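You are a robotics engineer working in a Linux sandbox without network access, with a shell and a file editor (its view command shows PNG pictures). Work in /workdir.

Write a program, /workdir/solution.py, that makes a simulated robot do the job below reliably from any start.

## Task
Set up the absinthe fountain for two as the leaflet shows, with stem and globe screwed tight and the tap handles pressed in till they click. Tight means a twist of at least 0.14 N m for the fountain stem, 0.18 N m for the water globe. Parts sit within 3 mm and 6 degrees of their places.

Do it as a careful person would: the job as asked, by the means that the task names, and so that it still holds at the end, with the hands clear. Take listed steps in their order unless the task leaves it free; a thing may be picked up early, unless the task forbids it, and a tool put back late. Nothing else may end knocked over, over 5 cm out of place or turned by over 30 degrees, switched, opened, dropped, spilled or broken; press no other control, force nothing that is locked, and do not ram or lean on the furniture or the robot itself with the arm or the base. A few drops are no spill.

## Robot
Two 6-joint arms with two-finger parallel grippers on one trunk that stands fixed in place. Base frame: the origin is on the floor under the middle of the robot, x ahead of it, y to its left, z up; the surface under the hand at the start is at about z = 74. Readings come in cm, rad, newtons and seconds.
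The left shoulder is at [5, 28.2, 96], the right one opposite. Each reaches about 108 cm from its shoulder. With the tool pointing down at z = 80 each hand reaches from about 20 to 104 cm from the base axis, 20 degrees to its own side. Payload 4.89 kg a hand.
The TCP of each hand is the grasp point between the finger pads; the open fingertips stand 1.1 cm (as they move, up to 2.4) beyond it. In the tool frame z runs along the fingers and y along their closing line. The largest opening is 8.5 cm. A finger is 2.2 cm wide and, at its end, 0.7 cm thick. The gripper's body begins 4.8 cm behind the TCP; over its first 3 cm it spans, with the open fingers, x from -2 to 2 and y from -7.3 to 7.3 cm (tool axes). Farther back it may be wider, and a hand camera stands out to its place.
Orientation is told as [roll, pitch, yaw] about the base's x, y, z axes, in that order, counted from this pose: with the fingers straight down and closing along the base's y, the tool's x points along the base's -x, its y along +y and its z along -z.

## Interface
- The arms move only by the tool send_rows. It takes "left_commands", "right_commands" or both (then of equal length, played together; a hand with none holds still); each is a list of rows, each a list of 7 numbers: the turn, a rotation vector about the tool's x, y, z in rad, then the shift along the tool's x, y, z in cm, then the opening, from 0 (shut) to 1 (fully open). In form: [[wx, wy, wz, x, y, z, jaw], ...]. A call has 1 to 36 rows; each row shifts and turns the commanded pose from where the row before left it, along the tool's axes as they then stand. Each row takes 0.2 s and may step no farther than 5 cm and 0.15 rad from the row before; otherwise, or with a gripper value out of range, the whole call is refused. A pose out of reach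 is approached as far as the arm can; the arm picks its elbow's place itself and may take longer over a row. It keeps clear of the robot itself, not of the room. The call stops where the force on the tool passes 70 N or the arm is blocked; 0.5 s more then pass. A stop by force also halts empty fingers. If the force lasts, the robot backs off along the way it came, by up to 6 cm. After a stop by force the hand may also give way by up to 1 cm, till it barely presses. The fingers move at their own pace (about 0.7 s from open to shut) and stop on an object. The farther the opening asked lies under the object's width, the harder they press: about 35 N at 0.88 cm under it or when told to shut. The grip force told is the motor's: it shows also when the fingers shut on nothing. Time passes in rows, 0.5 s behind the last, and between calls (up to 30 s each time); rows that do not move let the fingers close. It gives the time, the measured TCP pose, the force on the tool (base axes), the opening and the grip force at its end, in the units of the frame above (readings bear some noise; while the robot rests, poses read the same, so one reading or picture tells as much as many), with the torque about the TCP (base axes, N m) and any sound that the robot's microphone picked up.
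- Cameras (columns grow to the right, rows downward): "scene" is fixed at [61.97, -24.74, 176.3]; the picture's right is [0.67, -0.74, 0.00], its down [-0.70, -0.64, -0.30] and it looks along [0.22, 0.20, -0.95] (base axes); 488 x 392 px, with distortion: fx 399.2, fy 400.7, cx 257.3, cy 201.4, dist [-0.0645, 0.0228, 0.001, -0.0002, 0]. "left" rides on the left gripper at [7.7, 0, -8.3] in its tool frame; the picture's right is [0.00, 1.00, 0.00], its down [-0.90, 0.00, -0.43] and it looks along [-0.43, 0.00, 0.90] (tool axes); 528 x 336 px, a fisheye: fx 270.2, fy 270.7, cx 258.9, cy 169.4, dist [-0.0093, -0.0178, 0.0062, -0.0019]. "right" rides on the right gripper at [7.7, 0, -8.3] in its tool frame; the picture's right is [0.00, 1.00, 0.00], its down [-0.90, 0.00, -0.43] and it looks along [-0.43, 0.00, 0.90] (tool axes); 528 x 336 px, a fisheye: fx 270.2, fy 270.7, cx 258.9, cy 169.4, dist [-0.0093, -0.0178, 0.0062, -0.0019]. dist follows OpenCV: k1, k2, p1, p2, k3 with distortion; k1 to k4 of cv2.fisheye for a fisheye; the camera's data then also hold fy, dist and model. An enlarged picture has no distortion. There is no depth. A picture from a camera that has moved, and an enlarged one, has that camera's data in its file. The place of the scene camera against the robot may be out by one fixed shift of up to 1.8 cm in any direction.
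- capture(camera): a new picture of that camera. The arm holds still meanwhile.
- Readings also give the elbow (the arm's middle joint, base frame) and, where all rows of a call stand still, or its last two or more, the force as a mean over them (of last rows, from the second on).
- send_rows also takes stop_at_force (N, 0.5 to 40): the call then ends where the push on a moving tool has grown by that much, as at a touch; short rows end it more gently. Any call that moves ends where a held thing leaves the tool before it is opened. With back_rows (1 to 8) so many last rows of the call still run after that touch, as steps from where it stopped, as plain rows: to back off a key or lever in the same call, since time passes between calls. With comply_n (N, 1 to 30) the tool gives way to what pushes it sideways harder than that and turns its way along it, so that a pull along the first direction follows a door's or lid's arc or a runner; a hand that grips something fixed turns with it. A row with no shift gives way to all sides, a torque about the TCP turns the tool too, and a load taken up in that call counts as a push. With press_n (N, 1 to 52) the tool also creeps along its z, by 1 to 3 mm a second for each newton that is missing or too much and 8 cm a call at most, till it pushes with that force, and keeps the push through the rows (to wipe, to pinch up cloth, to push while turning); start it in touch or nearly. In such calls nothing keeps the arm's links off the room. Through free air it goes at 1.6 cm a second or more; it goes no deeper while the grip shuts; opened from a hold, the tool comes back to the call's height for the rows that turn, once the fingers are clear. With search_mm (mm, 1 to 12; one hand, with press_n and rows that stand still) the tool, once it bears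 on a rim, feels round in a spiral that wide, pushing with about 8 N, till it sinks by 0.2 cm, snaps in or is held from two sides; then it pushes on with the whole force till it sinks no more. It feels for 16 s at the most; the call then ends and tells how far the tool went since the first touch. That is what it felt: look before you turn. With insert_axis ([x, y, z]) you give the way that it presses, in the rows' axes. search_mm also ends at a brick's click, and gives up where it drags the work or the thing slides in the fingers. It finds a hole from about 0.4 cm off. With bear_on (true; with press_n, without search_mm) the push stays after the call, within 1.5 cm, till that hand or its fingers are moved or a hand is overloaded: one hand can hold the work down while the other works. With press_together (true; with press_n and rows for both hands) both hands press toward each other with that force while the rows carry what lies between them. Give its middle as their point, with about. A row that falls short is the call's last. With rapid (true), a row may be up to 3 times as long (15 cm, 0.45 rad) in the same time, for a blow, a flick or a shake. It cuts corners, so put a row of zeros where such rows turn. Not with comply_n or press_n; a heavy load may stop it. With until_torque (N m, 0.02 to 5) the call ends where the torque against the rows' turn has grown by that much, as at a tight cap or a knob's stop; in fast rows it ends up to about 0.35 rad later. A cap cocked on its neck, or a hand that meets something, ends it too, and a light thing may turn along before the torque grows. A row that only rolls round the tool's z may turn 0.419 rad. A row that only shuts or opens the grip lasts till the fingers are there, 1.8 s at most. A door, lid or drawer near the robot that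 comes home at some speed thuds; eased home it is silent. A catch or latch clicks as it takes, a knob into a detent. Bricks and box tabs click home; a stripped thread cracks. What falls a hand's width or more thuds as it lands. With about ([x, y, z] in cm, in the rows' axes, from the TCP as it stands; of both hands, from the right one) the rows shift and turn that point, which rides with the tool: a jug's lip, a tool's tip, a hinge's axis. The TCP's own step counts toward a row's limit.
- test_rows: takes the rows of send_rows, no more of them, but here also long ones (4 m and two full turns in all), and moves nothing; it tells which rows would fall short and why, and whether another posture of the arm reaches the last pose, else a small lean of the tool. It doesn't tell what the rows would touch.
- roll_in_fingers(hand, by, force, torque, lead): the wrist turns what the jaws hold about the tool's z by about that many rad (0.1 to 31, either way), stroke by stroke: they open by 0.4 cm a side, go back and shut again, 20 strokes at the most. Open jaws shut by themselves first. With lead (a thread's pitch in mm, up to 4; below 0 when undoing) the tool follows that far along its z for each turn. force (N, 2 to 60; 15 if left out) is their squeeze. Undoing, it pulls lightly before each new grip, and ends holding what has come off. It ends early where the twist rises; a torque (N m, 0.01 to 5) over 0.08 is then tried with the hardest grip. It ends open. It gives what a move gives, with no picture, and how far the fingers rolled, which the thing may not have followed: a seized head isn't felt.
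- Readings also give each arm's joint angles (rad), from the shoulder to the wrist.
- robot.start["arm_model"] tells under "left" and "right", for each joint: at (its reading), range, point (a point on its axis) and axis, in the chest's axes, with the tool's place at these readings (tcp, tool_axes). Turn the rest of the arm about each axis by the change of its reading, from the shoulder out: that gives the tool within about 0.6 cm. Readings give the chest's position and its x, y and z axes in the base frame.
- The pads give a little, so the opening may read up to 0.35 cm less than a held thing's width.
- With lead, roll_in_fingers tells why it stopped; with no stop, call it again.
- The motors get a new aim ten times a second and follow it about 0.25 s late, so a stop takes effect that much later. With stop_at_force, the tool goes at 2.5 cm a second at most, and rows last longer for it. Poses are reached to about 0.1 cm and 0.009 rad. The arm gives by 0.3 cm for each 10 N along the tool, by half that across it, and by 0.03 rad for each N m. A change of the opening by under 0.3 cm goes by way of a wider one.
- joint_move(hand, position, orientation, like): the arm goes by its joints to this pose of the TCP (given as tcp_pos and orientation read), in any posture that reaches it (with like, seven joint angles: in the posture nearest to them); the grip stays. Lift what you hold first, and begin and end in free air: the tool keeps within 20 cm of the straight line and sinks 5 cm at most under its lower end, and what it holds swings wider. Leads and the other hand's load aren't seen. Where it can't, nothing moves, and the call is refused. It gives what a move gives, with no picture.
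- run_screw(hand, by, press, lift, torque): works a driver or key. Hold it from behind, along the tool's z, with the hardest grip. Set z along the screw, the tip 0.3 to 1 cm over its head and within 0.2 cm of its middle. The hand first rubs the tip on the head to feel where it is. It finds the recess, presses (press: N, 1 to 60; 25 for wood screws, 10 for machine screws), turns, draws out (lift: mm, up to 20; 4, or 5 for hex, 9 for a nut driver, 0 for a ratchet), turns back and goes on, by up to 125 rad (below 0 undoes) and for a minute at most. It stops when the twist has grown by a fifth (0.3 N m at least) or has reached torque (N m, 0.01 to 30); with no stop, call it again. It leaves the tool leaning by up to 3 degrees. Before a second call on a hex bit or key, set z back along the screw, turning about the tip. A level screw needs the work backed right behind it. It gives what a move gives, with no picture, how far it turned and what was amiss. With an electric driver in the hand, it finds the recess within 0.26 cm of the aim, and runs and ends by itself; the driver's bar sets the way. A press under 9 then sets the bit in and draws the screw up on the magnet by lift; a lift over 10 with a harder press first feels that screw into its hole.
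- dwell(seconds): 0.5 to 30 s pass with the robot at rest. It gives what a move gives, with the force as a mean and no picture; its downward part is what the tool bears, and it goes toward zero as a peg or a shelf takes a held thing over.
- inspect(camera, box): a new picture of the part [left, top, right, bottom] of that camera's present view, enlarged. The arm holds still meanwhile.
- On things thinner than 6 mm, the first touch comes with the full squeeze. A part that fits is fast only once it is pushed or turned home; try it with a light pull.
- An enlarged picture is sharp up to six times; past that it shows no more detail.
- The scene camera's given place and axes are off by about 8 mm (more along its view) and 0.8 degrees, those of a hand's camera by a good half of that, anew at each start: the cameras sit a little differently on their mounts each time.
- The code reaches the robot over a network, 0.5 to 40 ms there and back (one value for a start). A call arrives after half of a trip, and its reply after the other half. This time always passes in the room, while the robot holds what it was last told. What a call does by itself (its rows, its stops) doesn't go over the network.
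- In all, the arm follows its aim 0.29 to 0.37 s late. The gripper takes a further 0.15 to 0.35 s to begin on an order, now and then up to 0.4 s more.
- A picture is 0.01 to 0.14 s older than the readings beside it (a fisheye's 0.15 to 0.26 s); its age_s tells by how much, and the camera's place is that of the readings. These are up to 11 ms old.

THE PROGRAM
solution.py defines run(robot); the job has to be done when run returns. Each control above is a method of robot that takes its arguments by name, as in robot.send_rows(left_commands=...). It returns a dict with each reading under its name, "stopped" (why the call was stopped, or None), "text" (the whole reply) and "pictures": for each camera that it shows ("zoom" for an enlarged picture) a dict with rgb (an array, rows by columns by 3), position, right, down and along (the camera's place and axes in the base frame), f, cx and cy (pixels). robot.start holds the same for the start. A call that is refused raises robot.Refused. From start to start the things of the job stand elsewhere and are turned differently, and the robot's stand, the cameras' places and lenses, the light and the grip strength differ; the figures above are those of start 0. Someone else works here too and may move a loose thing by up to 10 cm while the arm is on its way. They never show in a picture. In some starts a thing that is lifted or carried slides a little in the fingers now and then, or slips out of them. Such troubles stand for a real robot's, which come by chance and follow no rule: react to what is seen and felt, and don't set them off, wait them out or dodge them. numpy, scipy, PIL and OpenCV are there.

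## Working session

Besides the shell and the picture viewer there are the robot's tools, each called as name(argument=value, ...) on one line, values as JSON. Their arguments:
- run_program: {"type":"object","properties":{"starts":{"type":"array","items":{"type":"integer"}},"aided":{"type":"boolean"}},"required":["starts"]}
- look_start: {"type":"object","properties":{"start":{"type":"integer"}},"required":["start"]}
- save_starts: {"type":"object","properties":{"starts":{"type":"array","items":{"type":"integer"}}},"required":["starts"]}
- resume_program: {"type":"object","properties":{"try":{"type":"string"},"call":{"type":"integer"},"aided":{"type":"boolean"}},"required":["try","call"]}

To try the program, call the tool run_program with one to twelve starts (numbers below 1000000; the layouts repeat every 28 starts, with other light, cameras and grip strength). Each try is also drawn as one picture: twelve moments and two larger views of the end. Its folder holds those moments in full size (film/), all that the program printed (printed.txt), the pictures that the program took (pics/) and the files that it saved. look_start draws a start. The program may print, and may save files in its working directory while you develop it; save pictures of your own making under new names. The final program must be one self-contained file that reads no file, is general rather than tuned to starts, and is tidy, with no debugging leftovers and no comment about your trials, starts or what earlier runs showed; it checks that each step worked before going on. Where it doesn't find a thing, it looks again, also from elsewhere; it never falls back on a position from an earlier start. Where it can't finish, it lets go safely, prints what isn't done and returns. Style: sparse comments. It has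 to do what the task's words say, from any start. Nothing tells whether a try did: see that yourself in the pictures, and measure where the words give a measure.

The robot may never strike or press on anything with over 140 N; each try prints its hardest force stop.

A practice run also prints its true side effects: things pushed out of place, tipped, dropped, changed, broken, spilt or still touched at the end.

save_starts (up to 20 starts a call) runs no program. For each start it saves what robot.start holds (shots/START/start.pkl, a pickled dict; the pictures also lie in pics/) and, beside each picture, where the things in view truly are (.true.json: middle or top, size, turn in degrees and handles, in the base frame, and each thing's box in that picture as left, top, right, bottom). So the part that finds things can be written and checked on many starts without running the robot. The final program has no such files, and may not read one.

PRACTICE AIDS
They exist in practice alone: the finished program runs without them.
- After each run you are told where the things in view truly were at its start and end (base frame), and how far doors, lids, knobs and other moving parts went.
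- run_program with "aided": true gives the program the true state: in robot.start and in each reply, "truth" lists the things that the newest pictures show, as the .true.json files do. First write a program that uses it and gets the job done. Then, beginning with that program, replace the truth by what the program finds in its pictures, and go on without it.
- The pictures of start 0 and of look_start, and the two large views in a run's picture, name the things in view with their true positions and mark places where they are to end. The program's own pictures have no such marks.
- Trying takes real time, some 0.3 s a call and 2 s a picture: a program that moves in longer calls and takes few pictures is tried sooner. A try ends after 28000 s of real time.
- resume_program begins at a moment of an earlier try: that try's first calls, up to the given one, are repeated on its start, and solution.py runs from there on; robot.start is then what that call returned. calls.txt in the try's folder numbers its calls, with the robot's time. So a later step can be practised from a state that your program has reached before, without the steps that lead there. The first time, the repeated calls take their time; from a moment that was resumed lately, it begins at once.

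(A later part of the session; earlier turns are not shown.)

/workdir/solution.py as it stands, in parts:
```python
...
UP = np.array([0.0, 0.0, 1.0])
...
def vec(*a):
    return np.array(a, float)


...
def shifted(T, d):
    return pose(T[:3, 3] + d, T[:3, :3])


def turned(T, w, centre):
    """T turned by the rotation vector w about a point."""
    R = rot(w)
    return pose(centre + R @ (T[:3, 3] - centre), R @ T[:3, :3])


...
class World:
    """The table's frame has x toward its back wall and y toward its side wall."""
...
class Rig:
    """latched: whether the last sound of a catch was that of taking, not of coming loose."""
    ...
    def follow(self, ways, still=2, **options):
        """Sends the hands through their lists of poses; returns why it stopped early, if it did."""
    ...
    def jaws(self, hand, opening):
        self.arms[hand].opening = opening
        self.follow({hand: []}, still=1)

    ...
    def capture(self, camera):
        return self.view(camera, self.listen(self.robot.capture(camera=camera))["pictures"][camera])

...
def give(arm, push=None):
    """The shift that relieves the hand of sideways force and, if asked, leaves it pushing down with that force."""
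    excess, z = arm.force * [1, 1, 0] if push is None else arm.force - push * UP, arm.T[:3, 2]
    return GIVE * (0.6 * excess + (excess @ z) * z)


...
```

resume_program(try="022_start32", call=469, aided=true)

```text
start 32: the program ran to its end; ended at 1016 s after 49 calls; force stops 0; side effects: ab globe is still touched; picture: runs/023_start32/film.png
truly, at the start (base frame, cm): fountain base middle [83.0, -8.0, 76.6], turned -180.0 degrees; tap crossbar middle [92.9, 5.8, 75.1], turned 159.0 degrees; ice basket middle [75.4, 4.6, 75.9], turned -22.0 degrees; fountain lid middle [72.2, -19.8, 76.0], turned -71.0 degrees; absinthe glass middle [62.6, -11.8, 79.3], turned -1.0 degrees; slotted spoon middle [62.6, 12.8, 75.3], turned 171.0 degrees; sugar cube middle [84.6, -18.3, 74.8], turned 102.0 degrees; absinthe glass middle [48.7, -10.1, 79.3], turned -154.0 degrees; slotted spoon middle [61.5, 6.1, 75.3], turned 171.0 degrees; sugar cube middle [80.1, -20.6, 74.8], turned 131.0 degrees; fountain stem middle [106.5, -10.4, 84.3], turned -89.0 degrees; tap handle middle [96.5, 14.5, 75.9], turned 149.0 degrees; tap handle middle [86.7, 14.2, 75.9], turned -32.0 degrees; water globe middle [104.6, -29.7, 80.7], turned 85.0 degrees; leaflet middle [75.9, -37.2, 87.3], turned 178.0 degrees; spoon rest middle [61.8, 9.5, 74.6], turned 171.0 degrees
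truly, at the end (base frame, cm): fountain base middle [83.1, -8.2, 76.6], turned 180.0 degrees; tap crossbar middle [83.2, -8.2, 94.1], turned 174.0 degrees; ice basket middle [75.4, 4.6, 75.9], turned -22.0 degrees; fountain lid middle [72.2, -19.8, 76.0], turned -71.0 degrees; absinthe glass middle [62.6, -11.8, 79.3], turned -1.0 degrees; slotted spoon middle [62.6, 12.8, 75.3], turned 171.0 degrees; sugar cube middle [62.0, -3.0, 74.8], turned 89.0 degrees; absinthe glass middle [48.7, -10.1, 79.3], turned -154.0 degrees; slotted spoon middle [61.5, 6.1, 75.3], turned 171.0 degrees; sugar cube middle [56.0, -6.1, 74.8], turned 91.0 degrees; fountain stem middle [83.1, -8.2, 87.2], turned -45.0 degrees; tap handle middle [76.8, -7.6, 95.5], turned 175.0 degrees; tap handle middle [89.5, -8.9, 95.5], turned -7.0 degrees; water globe middle [83.1, -8.2, 102.0], turned 178.0 degrees; leaflet middle [75.9, -37.2, 87.3], turned 178.0 degrees; peg board middle [106.5, -16.9, 75.1], turned -179.0 degrees
time: 976.6
left_tcp_pos: [41.07, 23.58, 123.94]
left_orientation: [-0.002, -0.447, -0.426]
left_ft_force: [0.6, 0.7, -0.5]
left_ft_torque: [0.01, -0.03, -0.01]
left_gripper_width: 8.51
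left_gripper_force: 0.0
left_joint angles: [0.028, -0.527, 0.0, 1.864, 1.752, 1.401, -0.363]
left_elbow: [-15.3, 42.18, 132.64]
right_tcp_pos: [82.75, -7.98, 109.06]
right_orientation: [0.007, -0.674, -0.468]
right_ft_force: [-2.1, 0.6, 0.6]
right_ft_torque: [0.03, 0.08, -0.15]
right_gripper_width: 5.81
right_gripper_force: 19.7
right_joint angles: [0.391, 0.668, 0.0, 1.058, 2.21, 2.058, 0.735]
right_elbow: [30.25, -31.31, 129.32]
right joints allow a turn about the tool's z of: [2.269, -3.665]
chest position: [0.01, 0.05, 96.0]
chest axes: [[1.0, 0.0001, -0.0001], [-0.0001, 1.0, -0.0004], [0.0001, 0.0004, 1.0]]
stopped in row 25 (right hand): the torque grew by the amount asked; the commanded pose is now the measured one
{'base': (180.0, 76.6), 'crossbar': (-180.0, 94.1), 'stem': (-39.0, 87.2), 'globe': (-168.0, 102.0)}
0 [0.22 0.16 0.16 0.15 0.11] [-0.3  0.6  2.7] {'base': (180.0, 76.6), 'crossbar': (-180.0, 94.1), 'stem': (-39.0, 87.2), 'globe': (-169.0, 102.0)}
1 [0.23 0.16 0.17 0.17 0.14] [1.  3.2 5.5] {'base': (180.0, 76.6), 'crossbar': (-180.0, 94.1), 'stem': (-39.0, 87.2), 'globe': (-171.0, 102.0)}
2 [0.22 0.18 0.2  0.15 0.15] [-2.1  1.8  6.8] {'base': (180.0, 76.6), 'crossbar': (179.0, 94.1), 'stem': (-40.0, 87.2), 'globe': (-173.0, 102.0)}
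3 [0.27 0.24 0.17 0.16 0.16] [-1.7 -0.4  7.7] {'base': (180.0, 76.6), 'crossbar': (178.0, 94.1), 'stem': (-41.0, 87.2), 'globe': (-175.0, 102.0)}
4 [0.24 0.21 0.2  0.16 0.17] [-2.7  0.6  6.8] {'base': (180.0, 76.6), 'crossbar': (176.0, 94.1), 'stem': (-43.0, 87.2), 'globe': (-177.0, 102.0)}
5 [0.25 0.23 0.16 0.16 0.14] [0.3 1.5 6.8] {'base': (180.0, 76.6), 'crossbar': (174.0, 94.1), 'stem': (-45.0, 87.2), 'globe': (-178.0, 102.0)}
6 [0.3  0.25 0.25 0.23 0.17] [-0.1  0.8  6.5] {'base': (180.0, 76.6), 'crossbar': (174.0, 94.1), 'stem': (-45.0, 87.2), 'globe': (179.0, 102.0)}
7 [0.34 0.28 0.2  0.22 0.18] [0.3 1.9 8.2] {'base': (180.0, 76.6), 'crossbar': (174.0, 94.1), 'stem': (-45.0, 87.2), 'globe': (178.0, 102.0)}
```

```bash
cd /workdir && cat src/*.py > solution.py && md5sum solution.py
```

```text
8179cfbcbc04feb77f077eb47e40db18  solution.py
```

```bash
cd /workdir && grep -h "w 2\.[23]" runs/018_start*/dbg.txt | awk 'NR%25==0' | cut -c1-150 | head -12;  grep -h "w 5\.[78]" runs/018_start*/dbg.txt | awk 'NR%30==0' | cut -c1-150 | head -12; cat > /tmp/x1.py <<'E'

def yaws(robot):
    r = robot.capture(camera="scene")
    return {u['name'].split()[-1]: u['yaw'] for u in r['truth'] if u['name'].split()[-1] in ('base','stem','crossbar','globe')}

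def run(robot):
    world = World(); rig = Rig(robot, world); arm = rig.arms['right']; arm.opening = 4.8
    axis = vec(83.1, -8.2, 107)
    for o in (4.8, 4.2, 3.0, 0.5, 0.0):
        rig.jaws('right', o); r = robot.dwell(seconds=0.5); print(o, r['right_gripper_width'], r['right_gripper_force'])
    print(yaws(robot))
    for k, d in enumerate([-1] * 9 + [1] * 16 + [-1] * 18):
        rig.follow({'right': [turned(shifted(arm.aim, give(arm, 9)), d * 0.035 * UP, axis)]}, still=0)
        tw = [arm.torque[2] + np.cross(arm.T[:3, 3] - axis, arm.force)[2] / 100]
        print(k, d, np.round(tw, 2), np.round(arm.force, 1), yaws(robot))
E
cat src/*.py /tmp/x1.py > solution.py
```

```text
[87 254s]   . l 34 {'until_torque': 0.11} [83.8, 1.07, 92.57] F [-3.1, -1.7, 0.0] T [0.05, -0.04, 0.0] w 2.24 22.4  
[120 330s]   . l 1  [83.51, 1.09, 92.09] F [-1.7, 2.5, 8.1] T [-0.04, 0.03, 0.08] w 2.25 22.9  
[49 130s]   . l 3  [81.09, -0.45, 93.91] F [-0.2, -0.1, -2.8] T [0.02, 0.01, 0.01] w 2.29 24.4  
[95 276s]   . l 34 {'until_torque': 0.11} [82.15, 0.67, 92.26] F [5.4, 0.5, 1.1] T [0.12, 0.01, 0.06] w 2.22 24.0  
[126 337s]   . l 1  [82.0, 0.59, 91.82] F [-0.5, 2.4, 7.7] T [-0.09, 0.09, 0.23] w 2.3 24.8  
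[579 1262s]   . r 17  [65.32, -35.18, 82.68] F [0.2, -0.0, -0.1] T [0.0, 0.03, 0.02] w 2.33 0.0  
[103 287s]   . l 1  [94.34, 4.04, 92.32] F [1.0, -1.2, 0.3] T [-0.04, -0.05, 0.0] w 2.3 27.6  
[142 391s]   . l 1  [94.31, 4.45, 91.95] F [0.9, 0.2, 8.7] T [0.22, -0.1, 0.25] w 2.29 27.3  
[62 161s]   . r 1  [70.07, -10.55, 92.75] F [-0.0, 0.0, 0.1] T [0.0, 0.02, 0.02] w 2.25 21.9  
[107 312s]   . r 1  [70.36, -9.65, 92.21] F [-0.9, -0.1, 7.6] T [-0.11, 0.02, 0.23] w 2.29 22.2  
[352 864s]   . l 35 {'stop_at_force': 3} [83.22, 0.54, 111.14] F [0.3, 0.3, -0.4] T [0.0, -0.02, 0.01] w 5.72 14.4  
[280 628s]   . l 1  [85.26, 33.53, 89.14] F [0.0, -0.1, 1.0] T [0.06, -0.02, 0.01] w 5.78 25.9  
[340 812s]   . l 34 {'until_torque': 0.11} [81.91, 0.44, 109.25] F [2.7, -0.1, -0.0] T [-0.01, -0.32, 0.05] w 5.82 25.8  
[329 775s]   . l 1  [94.39, 4.33, 109.14] F [0.0, -0.3, -0.1] T [0.05, -0.01, 0.0] w 5.78 28.4  
[487 1136s]   . l 10 {'stop_at_force': 3} [97.15, 14.44, 86.93] F [0.2, -0.1, 1.0] T [-0.04, -0.02, 0.05] w 5.71 24.4 stopped in row 7 (left hand): th
[316 744s]   . r 1  [70.57, -10.45, 109.74] F [-0.0, -0.1, 0.2] T [0.03, -0.01, -0.01] w 5.74 22.0  
```

resume_program(try="022_start32", call=469, aided=true)

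```text
start 32: the program ran to its end; ended at 1024 s after 97 calls; force stops 0; side effects: ab globe is still touched; picture: runs/024_start32/film.png
truly, at the start (base frame, cm): fountain base middle [83.0, -8.0, 76.6], turned -180.0 degrees; tap crossbar middle [92.9, 5.8, 75.1], turned 159.0 degrees; ice basket middle [75.4, 4.6, 75.9], turned -22.0 degrees; fountain lid middle [72.2, -19.8, 76.0], turned -71.0 degrees; absinthe glass middle [62.6, -11.8, 79.3], turned -1.0 degrees; slotted spoon middle [62.6, 12.8, 75.3], turned 171.0 degrees; sugar cube middle [84.6, -18.3, 74.8], turned 102.0 degrees; absinthe glass middle [48.7, -10.1, 79.3], turned -154.0 degrees; slotted spoon middle [61.5, 6.1, 75.3], turned 171.0 degrees; sugar cube middle [80.1, -20.6, 74.8], turned 131.0 degrees; fountain stem middle [106.5, -10.4, 84.3], turned -89.0 degrees; tap handle middle [96.5, 14.5, 75.9], turned 149.0 degrees; tap handle middle [86.7, 14.2, 75.9], turned -32.0 degrees; water globe middle [104.6, -29.7, 80.7], turned 85.0 degrees; leaflet middle [75.9, -37.2, 87.3], turned 178.0 degrees; spoon rest middle [61.8, 9.5, 74.6], turned 171.0 degrees
truly, at the end (base frame, cm): fountain base middle [83.1, -8.2, 76.6], turned 180.0 degrees; tap crossbar middle [83.2, -8.2, 94.1], turned 174.0 degrees; ice basket middle [75.4, 4.6, 75.9], turned -22.0 degrees; fountain lid middle [72.2, -19.8, 76.0], turned -71.0 degrees; absinthe glass middle [62.6, -11.8, 79.3], turned -1.0 degrees; slotted spoon middle [62.6, 12.8, 75.3], turned 171.0 degrees; sugar cube middle [62.0, -3.0, 74.8], turned 89.0 degrees; absinthe glass middle [48.7, -10.1, 79.3], turned -154.0 degrees; slotted spoon middle [61.5, 6.1, 75.3], turned 171.0 degrees; sugar cube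 middle [56.0, -6.1, 74.8], turned 91.0 degrees; fountain stem middle [83.1, -8.2, 87.2], turned -45.0 degrees; tap handle middle [76.8, -7.6, 95.5], turned 175.0 degrees; tap handle middle [89.6, -8.8, 95.5], turned -7.0 degrees; water globe middle [83.1, -8.2, 102.0], turned 179.0 degrees; leaflet middle [75.9, -37.2, 87.3], turned 178.0 degrees; peg board middle [106.5, -16.9, 75.1], turned -179.0 degrees
 0.5  7.9] {'base': 180.0, 'crossbar': -169.0, 'stem': -28.0, 'globe': -164.0}
18 1 [-0.09] [-2.1 -0.6  7.9] {'base': 180.0, 'crossbar': -167.0, 'stem': -26.0, 'globe': -162.0}
19 1 [-0.11] [ 0.3 -0.2  7.8] {'base': 180.0, 'crossbar': -165.0, 'stem': -24.0, 'globe': -160.0}
20 1 [-0.07] [-1.6 -0.6  8.9] {'base': 180.0, 'crossbar': -163.0, 'stem': -22.0, 'globe': -158.0}
21 1 [-0.08] [0.4 0.2 8.4] {'base': 180.0, 'crossbar': -161.0, 'stem': -20.0, 'globe': -156.0}
22 1 [-0.06] [0.8 1.1 9.5] {'base': 180.0, 'crossbar': -159.0, 'stem': -18.0, 'globe': -154.0}
23 1 [0.01] [-1.1  0.4  8.9] {'base': 180.0, 'crossbar': -157.0, 'stem': -16.0, 'globe': -152.0}
24 1 [-0.06] [ 0.2 -0.2 10.1] {'base': 180.0, 'crossbar': -155.0, 'stem': -14.0, 'globe': -150.0}
25 -1 [0.02] [1.9 0.7 9.6] {'base': 180.0, 'crossbar': -156.0, 'stem': -16.0, 'globe': -151.0}
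26 -1 [0.02] [ 0.9  0.4 10. ] {'base': 180.0, 'crossbar': -158.0, 'stem': -18.0, 'globe': -153.0}
27 -1 [0.04] [-1.1 -1.5  8.2] {'base': 180.0, 'crossbar': -161.0, 'stem': -20.0, 'globe': -156.0}
28 -1 [0.13] [-2.  -0.4  9.2] {'base': 180.0, 'crossbar': -162.0, 'stem': -22.0, 'globe': -157.0}
29 -1 [0.1] [ 0.2 -1.9  7.5] {'base': 180.0, 'crossbar': -164.0, 'stem': -24.0, 'globe': -159.0}
30 -1 [0.08] [ 0.8 -0.2 10.4] {'base': 180.0, 'crossbar': -166.0, 'stem': -26.0, 'globe': -161.0}
31 -1 [0.14] [ 1.2 -0.3  9.4] {'base': 180.0, 'crossbar': -168.0, 'stem': -27.0, 'globe': -163.0}
32 -1 [0.17] [-0.6  1.4  9.9] {'base': 180.0, 'crossbar': -170.0, 'stem': -30.0, 'globe': -165.0}
33 -1 [0.17] [ 0.5 -0.4  9.8] {'base': 180.0, 'crossbar': -172.0, 'stem': -31.0, 'globe': -167.0}
34 -1 [0.19] [1.1 0.1 9.1] {'base': 180.0, 'crossbar': -174.0, 'stem': -33.0, 'globe': -169.0}
35 -1 [0.21] [ 1.  -0.3  6.9] {'base': 180.0, 'crossbar': -176.0, 'stem': -35.0, 'globe': -171.0}
36 -1 [0.2] [-1.7 -2.3  8.6] {'base': 180.0, 'crossbar': -178.0, 'stem': -37.0, 'globe': -173.0}
37 -1 [0.25] [0.9 1.  8.1] {'base': 180.0, 'crossbar': -180.0, 'stem': -39.0, 'globe': -175.0}
38 -1 [0.21] [-0.9  0.9  6.9] {'base': 180.0, 'crossbar': 179.0, 'stem': -41.0, 'globe': -177.0}
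39 -1 [0.28] [-1.2  1.6  9.8] {'base': 180.0, 'crossbar': 177.0, 'stem': -42.0, 'globe': -179.0}
40 -1 [0.25] [0.5 0.3 9.2] {'base': 180.0, 'crossbar': 175.0, 'stem': -45.0, 'globe': 179.0}
41 -1 [0.11] [-3.1 -0.9  9.2] {'base': 180.0, 'crossbar': 174.0, 'stem': -45.0, 'globe': 179.0}
42 -1 [0.19] [-1.2  0.8  7.8] {'base': 180.0, 'crossbar': 174.0, 'stem': -45.0, 'globe': 179.0}
```

```bash
cd /workdir && cat src/*.py > solution.py && md5sum solution.py
```

```text
8179cfbcbc04feb77f077eb47e40db18  solution.py
```

```bash
cd /workdir && head -26 runs/024_start32/printed.txt
```

```text
4.8 5.81 19.7
4.2 5.81 19.4
3.0 5.81 19.2
0.5 5.81 19.9
0.0 5.81 19.3
{'base': 180.0, 'crossbar': -180.0, 'stem': -39.0, 'globe': -167.0}
0 -1 [0.18] [-2.4  2.3  0.2] {'base': 180.0, 'crossbar': -180.0, 'stem': -39.0, 'globe': -169.0}
1 -1 [0.22] [-0.7  3.1  5.9] {'base': 180.0, 'crossbar': -180.0, 'stem': -39.0, 'globe': -171.0}
2 -1 [0.27] [-1.8  1.6  7.9] {'base': 180.0, 'crossbar': 179.0, 'stem': -40.0, 'globe': -173.0}
3 -1 [0.25] [1.  2.3 6.2] {'base': 180.0, 'crossbar': 177.0, 'stem': -42.0, 'globe': -175.0}
4 -1 [0.22] [-0.8 -0.2  8.1] {'base': 180.0, 'crossbar': 176.0, 'stem': -43.0, 'globe': -177.0}
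5 -1 [0.3] [-2.8  0.4  8.5] {'base': 180.0, 'crossbar': 174.0, 'stem': -45.0, 'globe': -179.0}
6 -1 [0.3] [-2.5  0.5  7.6] {'base': 180.0, 'crossbar': 174.0, 'stem': -45.0, 'globe': 180.0}
7 -1 [0.28] [-1.1  0.4  7.2] {'base': 180.0, 'crossbar': 174.0, 'stem': -45.0, 'globe': 179.0}
8 -1 [0.22] [-0.3 -0.4  7.4] {'base': 180.0, 'crossbar': 174.0, 'stem': -45.0, 'globe': 179.0}
9 1 [-0.24] [-0.8  0.4  6.9] {'base': 180.0, 'crossbar': 175.0, 'stem': -44.0, 'globe': 180.0}
10 1 [-0.23] [1.  0.2 8.7] {'base': 180.0, 'crossbar': 178.0, 'stem': -42.0, 'globe': -178.0}
11 1 [-0.29] [-1.2  0.3  8.4] {'base': 180.0, 'crossbar': 180.0, 'stem': -40.0, 'globe': -176.0}
12 1 [-0.25] [ 1.8 -0.9  8.4] {'base': 180.0, 'crossbar': -179.0, 'stem': -38.0, 'globe': -174.0}
13 1 [-0.26] [ 0.   0.1 10.2] {'base': 180.0, 'crossbar': -177.0, 'stem': -36.0, 'globe': -172.0}
14 1 [-0.21] [1.1 0.5 8.8] {'base': 180.0, 'crossbar': -175.0, 'stem': -34.0, 'globe': -170.0}
15 1 [-0.16] [0.  0.4 9.8] {'base': 180.0, 'crossbar': -173.0, 'stem': -32.0, 'globe': -168.0}
16 1 [-0.14] [1.8 1.3 9.7] {'base': 180.0, 'crossbar': -171.0, 'stem': -30.0, 'globe': -166.0}
17 1 [-0.15] [-0.1  0.5  7.9] {'base': 180.0, 'crossbar': -169.0, 'stem': -28.0, 'globe': -164.0}
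18 1 [-0.09] [-2.1 -0.6  7.9] {'base': 180.0, 'crossbar': -167.0, 'stem': -26.0, 'globe': -162.0}
19 1 [-0.11] [ 0.3 -0.2  7.8] {'base': 180.0, 'crossbar': -165.0, 'stem': -24.0, 'globe': -160.0}
```

View /workdir/runs/022_start35/film.png

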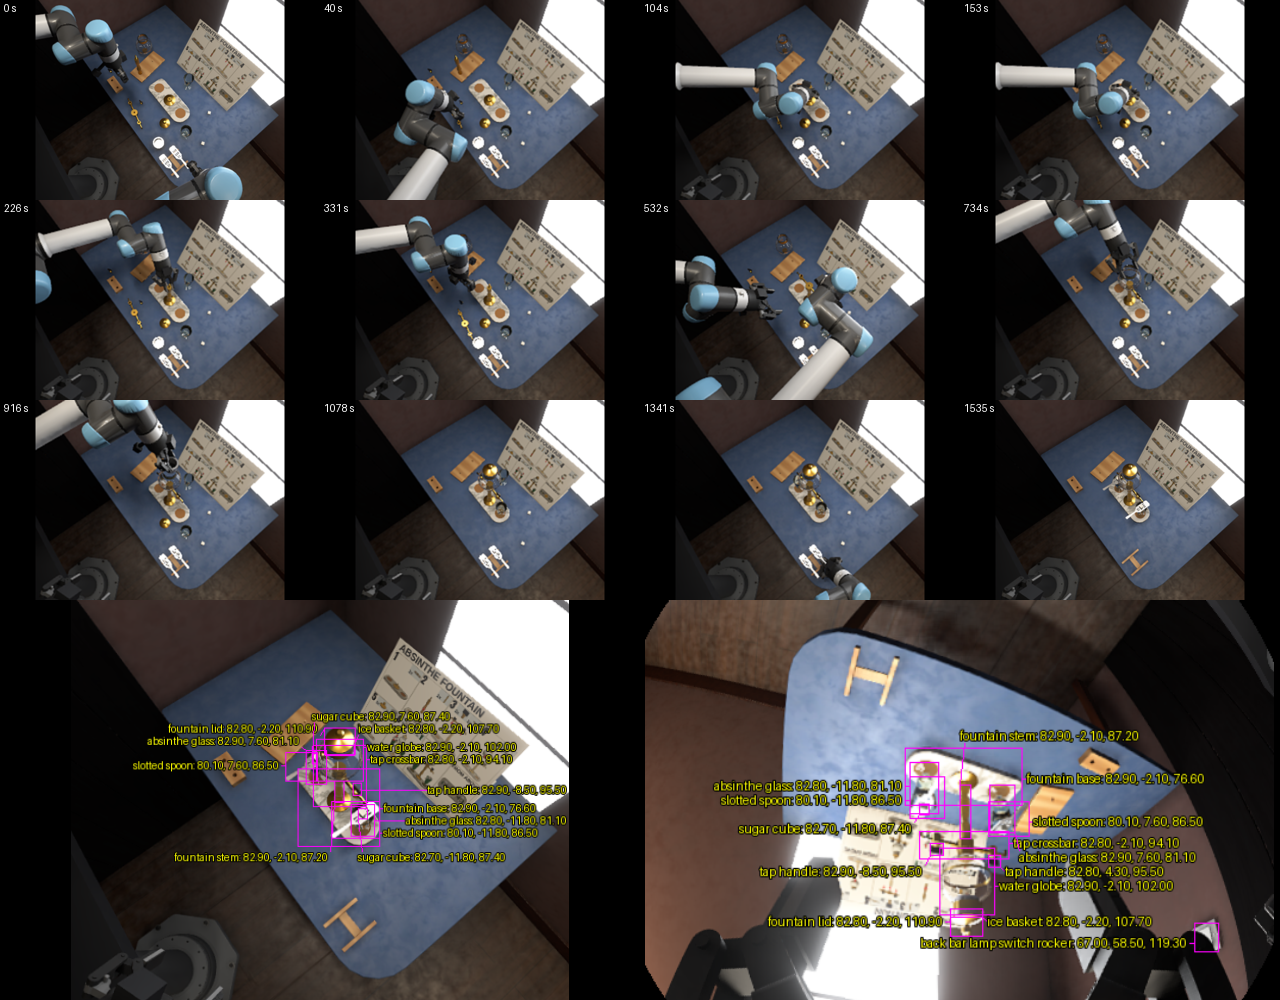

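```bash
cd /workdir && cat > /tmp/calls.py <<'E'
import sys
L=[l.split() for l in open(f'/workdir/runs/{sys.argv[1]}/calls.txt')]
a,b=int(sys.argv[2]),int(sys.argv[3])
prev=0;out=[]
for l in L:
    n,t,name=int(l[0]),float(l[1]),l[3]
    if a<=n<=b: out.append(f"{n}:{name[0]}{t-prev:.1f}")
    prev=t
    if n%20==0 and out: print(f'{t:.0f}',' '.join(out)); out=[]
print(' '.join(out))
E
python /tmp/calls.py 022_start35 1 720; cat tools/fake.py
```

```text
27 1:s1.5 2:s2.9 3:c0.0 4:c0.0 5:s2.7 6:c0.0 7:c0.1 8:s3.6 9:c0.1 10:c0.0 11:c0.0 12:s5.5 13:i0.0 14:c0.0 15:s4.1 16:i0.0 17:s2.9 18:i0.0 19:s3.4 20:i0.0
75 21:c0.0 22:s4.9 23:s4.1 24:i0.0 25:c0.1 26:s4.1 27:i0.0 28:s3.1 29:i0.0 30:s3.1 31:i0.0 32:c0.0 33:s4.9 34:c11.9 35:c0.0 36:i0.0 37:i0.1 38:s8.0 39:i0.0 40:s3.9
121 41:s1.3 42:s1.7 43:s2.5 44:s4.3 45:s5.3 46:c0.0 47:i0.1 48:s1.6 49:c0.0 50:i0.0 51:s1.4 52:s3.0 53:s1.3 54:s1.5 55:s5.1 56:s7.5 57:s1.5 58:s4.9 59:s1.3 60:s1.5
194 61:s7.4 62:s1.5 63:s4.9 64:s1.3 65:s1.5 66:s7.5 67:s1.5 68:s4.9 69:s1.3 70:s1.5 71:s7.4 72:s1.5 73:s4.9 74:s1.7 75:s7.5 76:s1.9 77:s4.9 78:s1.3 79:s1.5 80:s7.5
265 81:s1.7 82:s4.9 83:s1.3 84:s1.4 85:s7.5 86:s1.5 87:s4.9 88:s1.5 89:s7.5 90:s1.3 91:s4.9 92:s1.3 93:s1.4 94:s7.5 95:s1.8 96:s4.8 97:s1.5 98:s7.5 99:s1.5 100:s4.9
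293 101:s1.3 102:s1.5 103:s5.2 104:s0.9 105:s0.9 106:s0.8 107:s0.9 108:s0.9 109:s0.9 110:s0.9 111:s0.9 112:s0.9 113:s1.9 114:s4.1 115:s4.7 116:s1.5 117:c0.0 118:c0.0 119:i0.0 120:i0.0
326 121:s4.2 122:s4.6 123:c0.0 124:i0.0 125:s4.2 126:s4.5 127:c0.0 128:c0.0 129:i0.1 130:i0.0 131:s4.8 132:i0.0 133:s4.5 134:s1.5 135:c0.0 136:c0.0 137:i0.0 138:i0.0 139:s4.1 140:c0.0
387 141:s5.4 142:c0.0 143:s5.5 144:s3.9 145:c0.0 146:s2.7 147:c0.0 148:s4.6 149:s5.5 150:i0.0 151:s4.9 152:c0.0 153:s5.1 154:s12.0 155:i0.0 156:s4.0 157:s1.2 158:s1.5 159:s2.5 160:s3.1
432 161:s4.9 162:s1.7 163:c0.0 164:c0.0 165:i0.1 166:i0.0 167:s4.2 168:c0.0 169:s5.7 170:c0.1 171:s5.9 172:s4.3 173:c0.0 174:s2.9 175:c0.0 176:s4.7 177:s5.2 178:i0.0 179:s4.9 180:i0.0
488 181:s5.1 182:s11.8 183:i0.1 184:s3.9 185:s1.3 186:s1.3 187:s1.5 188:s2.5 189:s8.0 190:s2.9 191:s3.3 192:c0.0 193:i0.0 194:s2.0 195:s1.3 196:c0.0 197:i0.0 198:s1.6 199:s7.9 200:s1.9
530 201:s1.9 202:s3.9 203:i0.0 204:i0.0 205:s3.6 206:s5.3 207:s1.3 208:c0.0 209:c0.0 210:i0.0 211:i0.0 212:s5.5 213:i0.0 214:s3.7 215:s1.3 216:s1.3 217:s1.5 218:s2.5 219:s5.4 220:s3.9
561 221:i0.0 222:i0.0 223:s2.1 224:i0.0 225:i0.1 226:s2.1 227:s1.2 228:s6.2 229:s1.5 230:s1.5 231:s2.5 232:s4.1 233:i0.1 234:i0.0 235:s4.0 236:s4.5 237:s1.9 238:c0.0 239:c0.0 240:i0.0
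598 241:i0.1 242:s5.9 243:i0.0 244:s4.0 245:s1.2 246:s1.5 247:s2.5 248:s8.0 249:s1.7 250:s3.7 251:i0.0 252:i0.0 253:s1.7 254:s1.3 255:s1.2 256:s1.3 257:s1.3 258:i0.1 259:i0.0 260:s1.6
636 261:s1.3 262:s6.1 263:s1.5 264:s1.5 265:s2.3 266:s4.1 267:i0.0 268:i0.0 269:s3.8 270:s4.5 271:s1.7 272:c0.0 273:c0.0 274:i0.0 275:i0.1 276:s4.9 277:i0.0 278:s3.7 279:s1.3 280:s1.3
682 281:s1.7 282:s2.5 283:s6.2 284:s4.7 285:c0.0 286:i0.1 287:s2.2 288:c0.0 289:i0.0 290:s2.0 291:s1.3 292:s1.3 293:s2.9 294:s1.3 295:s1.3 296:s4.1 297:s6.7 298:s1.5 299:s4.5 300:s1.5
749 301:s7.1 302:s1.5 303:s4.5 304:s1.3 305:s1.5 306:s6.7 307:s1.2 308:s4.5 309:s1.5 310:s6.7 311:s1.3 312:s4.5 313:s1.3 314:s1.5 315:s6.7 316:s1.3 317:s4.5 318:s1.3 319:s1.5 320:s6.6
815 321:s1.3 322:s4.5 323:s1.5 324:s6.7 325:s1.3 326:s4.5 327:s1.5 328:s6.7 329:s1.5 330:s4.4 331:s1.9 332:s7.1 333:s1.5 334:s4.5 335:s1.3 336:s1.5 337:s6.7 338:s1.3 339:s4.5 340:s1.5
861 341:s7.6 342:s2.2 343:s4.5 344:s1.3 345:s1.5 346:s6.7 347:s2.1 348:s4.7 349:s1.5 350:s1.5 351:s0.9 352:s0.9 353:s0.8 354:s1.8 355:s3.9 356:s4.5 357:c0.0 358:c0.0 359:i0.0 360:i0.0
895 361:s3.7 362:s4.3 363:i0.0 364:i0.0 365:s4.2 366:s4.3 367:c0.0 368:c0.0 369:i0.1 370:i0.0 371:s3.8 372:s4.2 373:i0.0 374:i0.0 375:s4.6 376:s4.1 377:c0.0 378:c0.0 379:i0.1 380:i0.0
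937 381:s6.0 382:i0.0 383:s4.2 384:s1.2 385:s2.2 386:s2.5 387:s5.3 388:s3.4 389:i0.0 390:i0.0 391:s2.0 392:s1.3 393:s1.3 394:s1.3 395:i0.0 396:i0.0 397:s1.6 398:s1.3 399:s7.7 400:s1.3
974 401:s3.8 402:i0.1 403:i0.0 404:s3.4 405:s4.3 406:s1.3 407:c0.0 408:c0.0 409:i0.0 410:i0.1 411:s4.8 412:i0.0 413:s3.7 414:s1.3 415:s1.5 416:s2.5 417:s6.0 418:s3.7 419:i0.0 420:i0.0
1007 421:s1.8 422:i0.1 423:i0.0 424:s1.4 425:s3.2 426:s1.5 427:s4.1 428:i0.0 429:i0.0 430:s3.7 431:s4.1 432:s1.7 433:c0.0 434:c0.0 435:i0.0 436:i0.0 437:s6.5 438:i0.0 439:s4.0 440:s1.3
1038 441:s2.4 442:s2.5 443:s3.3 444:s5.1 445:c0.0 446:i0.0 447:s2.0 448:s1.3 449:s1.3 450:s1.3 451:s1.3 452:c0.0 453:i0.0 454:s1.8 455:s1.3 456:s2.1 457:s1.3 458:s3.9 459:i0.0 460:i0.0
1079 461:s6.2 462:s5.1 463:c0.0 464:c0.0 465:i0.1 466:i0.0 467:s7.0 468:i0.0 469:s4.0 470:s1.3 471:s2.2 472:s2.5 473:s2.4 474:s2.9 475:s6.1 476:s1.3 477:c0.0 478:c0.0 479:i0.1 480:i0.0
1148 481:s5.4 482:c0.0 483:s7.8 484:c0.0 485:s5.3 486:s5.3 487:c0.0 488:s7.0 489:c0.0 490:s5.1 491:s6.5 492:i0.0 493:s6.9 494:i0.1 495:s5.1 496:s7.7 497:i0.0 498:s3.9 499:s1.3 500:s1.3
1200 501:s1.9 502:s2.7 503:s3.4 504:s5.5 505:s1.5 506:c0.0 507:c0.0 508:i0.0 509:i0.1 510:s4.8 511:c0.0 512:s6.9 513:c0.0 514:s5.5 515:s5.1 516:c0.0 517:s2.8 518:c0.0 519:s4.3 520:s7.9
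1251 521:i0.0 522:s8.3 523:i0.0 524:s5.1 525:s7.7 526:i0.0 527:s3.9 528:s2.2 529:s2.5 530:s7.9 531:s4.3 532:c0.0 533:i0.1 534:s2.1 535:c0.0 536:i0.0 537:s1.8 538:s1.3 539:s1.9 540:s1.5
1295 541:s3.9 542:i0.0 543:i0.0 544:s4.7 545:s5.3 546:c0.0 547:c0.0 548:i0.0 549:i0.0 550:s4.3 551:s4.1 552:i0.0 553:i0.1 554:s4.4 555:s4.1 556:s5.4 557:i0.0 558:s4.0 559:s1.3 560:s2.1
1326 561:s2.5 562:s2.3 563:s4.2 564:c0.0 565:i0.0 566:s1.6 567:s1.3 568:s1.3 569:c0.0 570:i0.0 571:s1.5 572:s1.7 573:s1.5 574:s3.9 575:i0.0 576:i0.0 577:s4.4 578:s5.2 579:c0.0 580:c0.0
1360 581:i0.0 582:i0.0 583:s4.6 584:i0.0 585:s4.2 586:s1.3 587:s1.2 588:s1.3 589:s2.5 590:s6.3 591:s4.0 592:i0.0 593:i0.0 594:s2.1 595:s1.3 596:s1.2 597:i0.0 598:i0.1 599:s1.9 600:s1.3
1402 601:s1.7 602:s1.2 603:s3.9 604:i0.1 605:i0.0 606:s4.2 607:s3.9 608:s1.7 609:c0.0 610:c0.0 611:i0.0 612:i0.1 613:s4.5 614:i0.0 615:s4.0 616:s1.3 617:s1.3 618:s2.4 619:s7.1 620:s4.6
1429 621:i0.0 622:i0.0 623:s1.8 624:i0.0 625:i0.0 626:s1.5 627:s1.5 628:s1.5 629:s3.9 630:i0.0 631:i0.0 632:s5.2 633:s4.5 634:s2.1 635:c0.0 636:c0.0 637:i0.0 638:i0.1 639:s5.3 640:i0.0
1464 641:s3.8 642:s1.2 643:s1.3 644:s2.5 645:s4.7 646:s4.4 647:i0.0 648:i0.0 649:s1.9 650:i0.0 651:i0.0 652:s1.6 653:s1.3 654:s1.3 655:s1.9 656:s1.3 657:s3.9 658:i0.0 659:i0.0 660:s4.4
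1508 661:s4.7 662:s1.7 663:c0.0 664:c0.0 665:i0.1 666:i0.0 667:s6.8 668:i0.0 669:s3.9 670:s1.3 671:s2.0 672:s2.5 673:s8.1 674:s5.7 675:s3.5 676:i0.0 677:i0.1 678:s1.7 679:s1.3 680:i0.0
1532 681:i0.1 682:s1.6 683:s1.8 684:s1.5 685:s4.1 686:i0.0 687:i0.1 688:s3.7 689:s7.1 690:s1.7 691:i0.0 692:i0.1 693:i0.2 694:i0.1 695:i0.2 696:i0.0 697:i0.5 698:i0.0 699:i0.9 700:i0.0
701:i0.6 702:i0.0 703:i0.6 704:i0.1 705:i0.4 706:i0.0 707:i0.4 708:i0.1 709:i0.4 710:i0.0 711:i0.4 712:i0.0 713:i0.3 714:i0.0 715:i0.3 716:i0.0
"""Offline check of the job's logic: kinematic robot, oracle vision. usage: fake.py [-v] [-d] starts..."""
exec(open('/workdir/tools/pl1.py').read().split("if __name__")[0])
import traceback,os
WORLDS=pickle.load(open('/workdir/tools/worlds.pk','rb'))
def truth_world(n):
    seed,n=divmod(n,100)
    w=World(); w.table=WORLDS[n][0]; w.things=[Thing(k,T) for k,T in WORLDS[n][1]]
    for h,a in w.arms.items(): a.T=a.aim=home(h)
    if seed:
        rng=np.random.default_rng(seed*100+n); c=w.table[:3,3]
        M=pose(c+rng.uniform(-2.5,2.5,3)*[1,1.6,0],rot_z(rng.uniform(-.05,.05)))@pose(-c); w.table=M@w.table
        for t in w.things: t.T=M@t.T
        for t in w.things:
            if t.kind in('leaflet','board','stem','globe','drying block','spoon rest','spoon'): continue
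            for _ in range(30):
                T=pose(t.T[:3,3]+rng.uniform(-3,3,3)*[1,1,0],rot_z(rng.uniform(-.22,.22) if t.kind=='base' else rng.uniform(-3,3))@t.T[:3,:3]); P=apply(T,t.shape.skin)
                if w.from_rim(P).min()>2 and w.distance(P,np.full(len(P),4.),[u for u in w.things if u is not t],False).min()>3: t.T=T; break
        b=w.one('base').T; print('  base',b[:2,3].round(),round(math.degrees(yaw_of(b))))
    return w
VERB='-v' in sys.argv; DIST='-d' in sys.argv
class Fake:
    class Refused(Exception): pass
    def __init__(s,n):
        s.w=truth_world(n); s.start=pickle.load(open(f'/workdir/shots/{n%100}/start.pkl','rb')); s.rng=np.random.default_rng(n); s.t=0; s.calls=0; s.pics=0
        s.places=leaflet_places(s.w.one('base')); s.hold={h:None for h in HANDS}; s.cmd={h:home(h) for h in HANDS}; s.F={h:0 for h in HANDS}; s.tq={h:0 for h in HANDS}
        for t in s.w.things: t.turn=0; t.clicked=False; t.rest=t.T.copy()
        s.start={**s.start,**s.reply(None,'')}; s.hits=set(); s.slips=set()
    def reply(s,stopped,text):
        r=dict(stopped=stopped,text=text,time=s.t)
        for h,a in s.w.arms.items():
            r[h+'_tcp_pos']=a.T[:3,3].tolist(); r[h+'_orientation']=Rotation.from_matrix(a.T[:3,:3]@TOOL_DOWN.T).as_euler('xyz').tolist()
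            r[h+'_ft_force']=[0,0,s.F[h]]; r[h+'_ft_torque']=[0,0,s.tq[h]]; r[h+'_gripper_width']=a.width
        return r
    def seat(s,t):
        for p in s.places:
            if p.kind==t.kind and norm((t.middle()-apply(p.drawn(),t.shape.middle))[:2])<0.35:
                z=p.drawn()[2,3]
                if t.kind in TWIST: z+=max(0,0.5-LEAD*t.turn)
                if t.kind=='handle' and not t.clicked: z+=0.3
                return z-t.T[2,3],p
        if norm((t.middle()-apply(t.rest,t.shape.middle))[:2])<0.4: return t.rest[2,3]-t.T[2,3],None
        return TABLE_Z-t.skin()[:,2].min(),None
    def grab(s,h,jaw):
        a=s.w.arms[h]
        if s.hold[h] is not None:
            if jaw>a.width: t=s.hold[h]; t.T=shifted(t.T,s.seat(t)[0]*UP); s.hold[h]=a.load=None; a.width=jaw; s.F[h]=s.tq[h]=0; s.cmd[h]=a.T
            return
        if jaw<a.width-0.01:
            tip=fingertip(max(jaw,0.1)); G=np.mgrid[-1.1:1.1:9j,-a.width/2:a.width/2:0.04,tip-3.75:tip:31j].reshape(3,-1).T
            for t in s.w.things:
                if norm(t.middle()-a.T[:3,3])<t.shape.radius+4:
                    y=G[t.distance(apply(a.T,G),0.1)<0.02,1]
                    if len(y) and np.ptp(y)>jaw:
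                        s.hold[h]=a.load=t; a.width=np.ptp(y); a.grip=shifted(inv(a.T)@t.T,vec(0,-(y.min()+y.max())/2,0)); return
        a.width=jaw
    def send_rows(s,left_commands=None,right_commands=None,stop_at_force=None,until_torque=None):
        s.calls+=1; stopped=None; text=''; C={h:c for h,c in (('left',left_commands),('right',right_commands)) if c}
        n=len(next(iter(C.values()))); assert 1<=n<=36 and all(len(c)==n for c in C.values()); assert stop_at_force is None or .5<=stop_at_force<=40
        for k in range(n):
            s.t+=0.2
            for h,c in C.items():
                r=vec(*c[k]); a=s.w.arms[h]; assert np.isfinite(r).all() and 0<=r[6]<=1
                if norm(r[:3])>0.15 or norm(r[3:6])>5: print('  REFUSED',norm(r[:3]),norm(r[3:6])); raise s.Refused('row too long')
                before=s.cmd[h]; T=s.cmd[h]=before@pose(r[3:6],rot(r[:3])); t=s.hold[h]; q=joints_for(h,T)
                if joint_room(q)[0]<0: print('  OUT OF REACH',h,T[:3,3],q); s.cmd[h]=before; stopped='blocked'; break
                a.T=T
                if t is not None:
                    t.T=T@a.grip; deep,p=s.seat(t); s.F[h]=0
                    if p and t.kind in TWIST and deep>-0.3:
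                        t.turn+=yaw_of(before@inv(T)); s.tq[h]=max(0,t.turn-0.5/LEAD)*0.65; deep=s.seat(t)[0]
                        if until_torque and s.tq[h]>until_torque+0.05: stopped='torque'
                    if deep>0:
                        a.T=shifted(T,deep*UP); t.T=a.T@a.grip; s.F[h]=deep/0.025
                        if stop_at_force and s.F[h]>stop_at_force: stopped='force'; s.F[h]=0
                        if t.kind=='handle' and p and s.F[h]>3 and not t.clicked: t.clicked=True; text='heard: snap'
                    if DIST and t not in s.slips and not p and -deep>2 and s.rng.random()<0.02:
                        s.slips.add(t); s.hold[h]=a.load=None; a.width=r[6]*8.5; stopped='left the tool'
                        rests=RESTS[t.kind][2]+RESTS[t.kind][1][-1:]; tx,ty,z=rests[s.rng.integers(len(rests))]; z=74
                        s.drop(t,pose(R=rot_z(s.rng.uniform(0,6.3)))@resting(t.shape,(rad(tx),rad(ty),0),z),'slip')
                s.grab(h,r[6]*8.5)
                if norm(r[:6])>0:
                    B=gripper_balls(a.width); P=np.vstack([apply(a.T,B[:,:3]),arm_at(h,q)[1][0]]); rr=np.r_[B[:,3],ARM_RADII]
                    for u in s.w.things:
                        if u is not s.hold[h] and (h,u) not in s.hits and (d:=(u.distance(P,rr)-rr).min())<-0.05: s.hits.add((h,u)); print('  HIT',h,u.kind,round(d,2),'call',s.calls,TAG[0])
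                    if (P[:,2]-rr).min()<73.97: print('  HIT table',TAG[0])
            if stopped: break
        if stopped:
            for h in C: s.cmd[h]=s.w.arms[h].T
        s.t+=0.5+(0.7 if n==1 else 0)
        return s.reply(stopped,text)
    def drop(s,t,T0,why):
        for r in np.r_[np.full(30,10),np.full(100,30)]:
            c=t.middle()*[1,1,0]+s.rng.uniform(3,r)*heading(s.rng.uniform(0,6.3)); T=shifted(T0,c); P=apply(T,t.shape.skin)
            if s.w.from_rim(P).min()>2 and s.w.distance(P,np.full(len(P),3.),[u for u in s.w.things if u is not t],False).min()>2: t.T=t.rest=T; print('  *',why,t.kind,c[:2].round(),f'tilt {math.degrees(tilt_of(T)):.0f}'); return
    def capture(s,camera): s.pics+=1; return dict(pictures={camera:s.start['pictures'][camera].copy()})
    def inspect(s,camera,box): s.pics+=1; return dict(pictures={'zoom':s.start['pictures'][camera].copy()})
TAG=['']
def fit(world,views,thing,freedom,widest,frame=None):
    c=[u for u in R.w.things if u.kind==thing.kind]; u=min(c,key=lambda u:norm(u.middle()-thing.middle()))
    if norm(u.middle()-thing.middle())>0.7 or abs(tilt_of(u.T)-tilt_of(thing.T))>0.3: return 0.1
    thing.T=aligned(u.T,thing.T,u.shape); return 0.55
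def find(world,views,kind,step,rests,count,centre=None,reach=0.,yaws=None):
    return [(0.5,Thing(kind,u.T)) for u in R.w.all(kind) if norm((u.middle()-centre)[:2])<reach and all(norm(u.middle()-t.middle())>1 for t in world.all(kind))]
def leaning(world,views,guess): return 0.0,guess
def is_gone(thing,views): return min(norm(u.middle()-thing.middle()) for u in R.w.all(thing.kind))>3
_arc=free_arc
def free_arc(*a):
    r=_arc(*a); LINE.append(f'a{math.degrees(r):.0f}'); return r
def survey(rig):
    rig.world.table=R.w.table
    for k in RESTS:
        while k not in FURNITURE and len(R.w.all(k))<(2 if k in PAIRS else 1):
            t=Thing(k,pose((70,0,74))); t.turn=0; t.clicked=False; R.w.things.append(t); R.drop(t,resting(t.shape),'added')
    rig.world.things=[Thing(t.kind,t.T) for t in R.w.things]
_take=take
def take(rig,p):
    G=inv(p.grip); k=p.thing.kind
    LINE.append(f"{k[:3]}:{p.hand[0].upper()}{math.degrees(math.acos(-G[2,2])):.0f}{'f' if G[2,0]>1e-3 else ''}"+('rough' if p.hold.rough else f'h{n}' if (n:=(HOLDS[k]+FALLEN_HOLDS.get(k,[])).index(p.hold)) else '')+('' if p.final else '>'))
    u=min(R.w.all(k),key=lambda u:norm(u.middle()-p.thing.middle()))
    if DIST and R.rng.random()<0.15 and not p.thing.placed: R.drop(u,shifted(resting(u.shape,rotvec(u.T[:3,:3])),0*UP),'moved')
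    return _take(rig,p)
def traced(name):
    f=globals()[name]
    def g(*a,**k):
        TAG[0]=name; t0=time.process_time(); r=f(*a,**k); CPU[name]+=time.process_time()-t0
        if VERB: print('   ',name,f'{R.t:.0f}s cpu {time.process_time()-t0:.1f}',r if name=='vantage' else '')
        if name=='vantage' and not r: LINE.append('(blind)')
        return r
    globals()[name]=g
for _n in ('take','put','set_down','screw','press','vantage','let_go','search','trapped_parts','plan_move','go_home'): traced(_n)
for n in [int(a) for a in sys.argv[1:] if a[0]!='-']:
    R=Fake(n); LINE=[]; CPU=collections.Counter(); t0=time.process_time(); print(f'== {n}',flush=True)
    try: run(R)
    except Exception: traceback.print_exc()
    off=[p.kind for p in R.places if min(norm(t.middle()-apply(p.drawn(),t.shape.middle)) for t in R.w.all(p.kind))>0.3]
    print(' ',' '.join(LINE)); print(f'  sim {R.t:.0f}s calls {R.calls} pics {R.pics} cpu {time.process_time()-t0:.0f}s',{k:round(v) for k,v in CPU.items() if v>5},'OFF' if off else 'OK',off or '',flush=True)
```

```bash
cd /workdir && md5sum solution.py && cat src/*.py | md5sum && diff -r src /tmp/src_bak_1400 && echo same; cat /tmp/ed.py; ls runs/022_start35/pics/*.png | xargs -n1 basename | awk -F_ '$1>480 && $1<640' | tr '\n' ' '
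```

```text
8179cfbcbc04feb77f077eb47e40db18  solution.py
8179cfbcbc04feb77f077eb47e40db18  -
same
def sub(f,a,b,n=1):
    f='/workdir/src/'+f if '/' not in f else f
    s=open(f).read(); assert s.count(a)>=1,(f,a); assert n==0 or s.count(a)==n,(f,a,s.count(a)); open(f,'w').write(s.replace(a,b))
def cut(f,a,b,new):
    f='/workdir/src/'+f if '/' not in f else f
    s=open(f).read(); i=s.index(a); j=s.index(b,i) if b else len(s); open(f,'w').write(s[:i]+new+s[j:])
483_left.png 484_right.png 485_zoom.png 486_zoom.png 488_zoom.png 495_left.png 496_zoom.png 503_left.png 504_zoom.png 510_zoom.png 511_zoom.png 514_left.png 515_right.png 516_zoom.png 517_zoom.png 519_zoom.png 529_left.png 530_right.png 531_zoom.png 532_zoom.png 534_right.png 536_right.png 539_left.png 541_left.png 544_zoom.png 546_zoom.png 550_zoom.png 559_left.png 560_right.png 561_zoom.png 562_zoom.png 564_left.png 566_left.png 569_right.png 571_right.png 574_zoom.png 577_zoom.png 580_zoom.png 586_left.png 587_zoom.png 589_left.png 590_zoom.png 596_zoom.png 597_zoom.png 600_left.png 601_right.png 602_zoom.png 603_zoom.png 607_zoom.png 608_zoom.png 612_zoom.png 619_left.png 620_zoom.png 624_left.png 625_zoom.png 630_zoom.png 631_zoom.png 634_left.png 635_right.png 636_zoom.png 637_zoom.png 639_zoom.png 
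```

```bash
cd /workdir && cat > solution.py <<'E'
def run(robot):
    print(robot.start["text"][:1300])
    for k in range(4):
        r = robot.capture(camera="scene")
        print([(u['centre'], u['tilt']) for u in r['truth'] if 'glass' in u['name']])
        robot.capture(camera="left")
        r = robot.dwell(seconds=0.5)
        print(r["left_gripper_width"], r["left_gripper_force"], r["left_ft_force"], r["left_tcp_pos"])
E
```

```text
(no output)
```

resume_program(try="022_start35", call=473, aided=true)

```text
start 35: the program ran to its end; ended at 1073 s after 12 calls; force stops 0; side effects: none; picture: runs/025_start35/film.png
truly, at the start (base frame, cm): fountain base middle [83.0, -2.0, 76.6], turned -90.0 degrees; tap crossbar middle [63.1, 4.2, 75.1], turned 79.0 degrees; ice basket middle [63.7, -17.5, 75.9], turned -160.0 degrees; fountain lid middle [72.9, -10.6, 76.0], turned 3.0 degrees; absinthe glass middle [77.5, -22.2, 79.3], turned 18.0 degrees; slotted spoon middle [61.1, -30.0, 75.3], turned -88.0 degrees; sugar cube middle [95.9, -21.3, 74.8], turned -143.0 degrees; absinthe glass middle [97.2, -1.0, 79.3], turned 168.0 degrees; slotted spoon middle [67.9, -29.8, 75.3], turned -88.0 degrees; sugar cube middle [82.0, -31.7, 74.8], turned 121.0 degrees; fountain stem middle [80.0, 23.0, 84.3], turned 11.0 degrees; tap handle middle [66.5, 35.2, 75.9], turned 128.0 degrees; tap handle middle [69.5, 6.7, 75.9], turned 101.0 degrees; water globe middle [91.6, 34.4, 80.7], turned -149.0 degrees; drying block middle [63.8, 26.0, 75.0], turned -90.0 degrees; spoon rest middle [64.5, -30.1, 74.6], turned -88.0 degrees
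truly, at the end (base frame, cm): fountain base middle [82.9, -2.1, 76.6], turned -90.0 degrees; tap crossbar middle [82.8, -2.1, 94.1], turned -89.0 degrees; ice basket middle [82.8, -2.2, 107.7], turned 151.0 degrees; fountain lid middle [82.8, -2.2, 110.9], turned 5.0 degrees; absinthe glass middle [82.8, -11.8, 81.1], turned 30.0 degrees; slotted spoon middle [61.1, -30.0, 75.3], turned -88.0 degrees; sugar cube middle [95.9, -21.3, 74.8], turned -143.0 degrees; absinthe glass middle [96.7, 2.9, 79.3], turned 178.0 degrees; slotted spoon middle [67.9, -29.8, 75.3], turned -88.0 degrees; sugar cube middle [82.0, -31.7, 74.8], turned 121.0 degrees; fountain stem middle [82.9, -2.1, 87.2], turned 21.0 degrees; tap handle middle [82.8, 4.3, 95.5], turned -90.0 degrees; tap handle middle [82.9, -8.5, 95.5], turned 91.0 degrees; water globe middle [82.9, -2.1, 102.0], turned -133.0 degrees; peg board middle [86.4, 24.2, 75.1], turned -79.0 degrees; leaflet middle [113.0, -5.1, 87.3], turned -87.0 degrees
time: 1069.0
left_tcp_pos: [91.21, 12.22, 92.55]
left_orientation: [0.019, -0.939, -0.878]
left_ft_force: [-0.4, 1.0, 0.8]
left_ft_torque: [0.04, 0.04, -0.02]
left_gripper_width: 5.38
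left_gripper_force: 0.2
left_joint angles: [0.024, 0.899, 0.0, 1.281, 2.923, 0.934, -0.588]
left_elbow: [39.05, 40.63, 122.49]
right_tcp_pos: [41.09, -23.1, 123.91]
right_orientation: [-0.005, -0.447, 0.417]
right_ft_force: [-0.2, 0.0, 0.8]
right_ft_torque: [-0.02, 0.0, 0.0]
right_gripper_width: 8.54
right_gripper_force: 0.1
right_joint angles: [0.051, -0.52, 0.0, 1.866, 1.768, 1.421, -0.333]
right_elbow: [-15.25, -42.57, 133.04]
left joints allow a turn about the tool's z of: [2.443, -3.665]
chest position: [-0.03, 0.02, 96.0]
chest axes: [[1.0, 0.0004, 0.0003], [-0.0004, 1.0, -0.0003], [-0.0003, 0.0003, 1.0]]
stopped in row 9 (left hand): the held thing left the tool; the commanded pose is now the measured one
[([82.8, -11.8, 81.1], 0), ([96.7, 2.9, 79.3], 0)]
5.13 0.1 [0.0, 0.4, 0.1] [91.31, 12.09, 92.49]
[([82.8, -11.8, 81.1], 0), ([96.7, 2.9, 79.3], 0)]
5.13 0.0 [-0.2, -0.4, -0.9] [91.31, 12.1, 92.49]
[([82.8, -11.8, 81.1], 0), ([96.7, 2.9, 79.3], 0)]
5.13 0.0 [-0.3, -0.1, 0.1] [91.31, 12.1, 92.49]
[([82.8, -11.8, 81.1], 0), ([96.7, 2.9, 79.3], 0)]
5.13 0.0 [0.9, -1.2, 0.5] [91.31, 12.1, 92.49]
```

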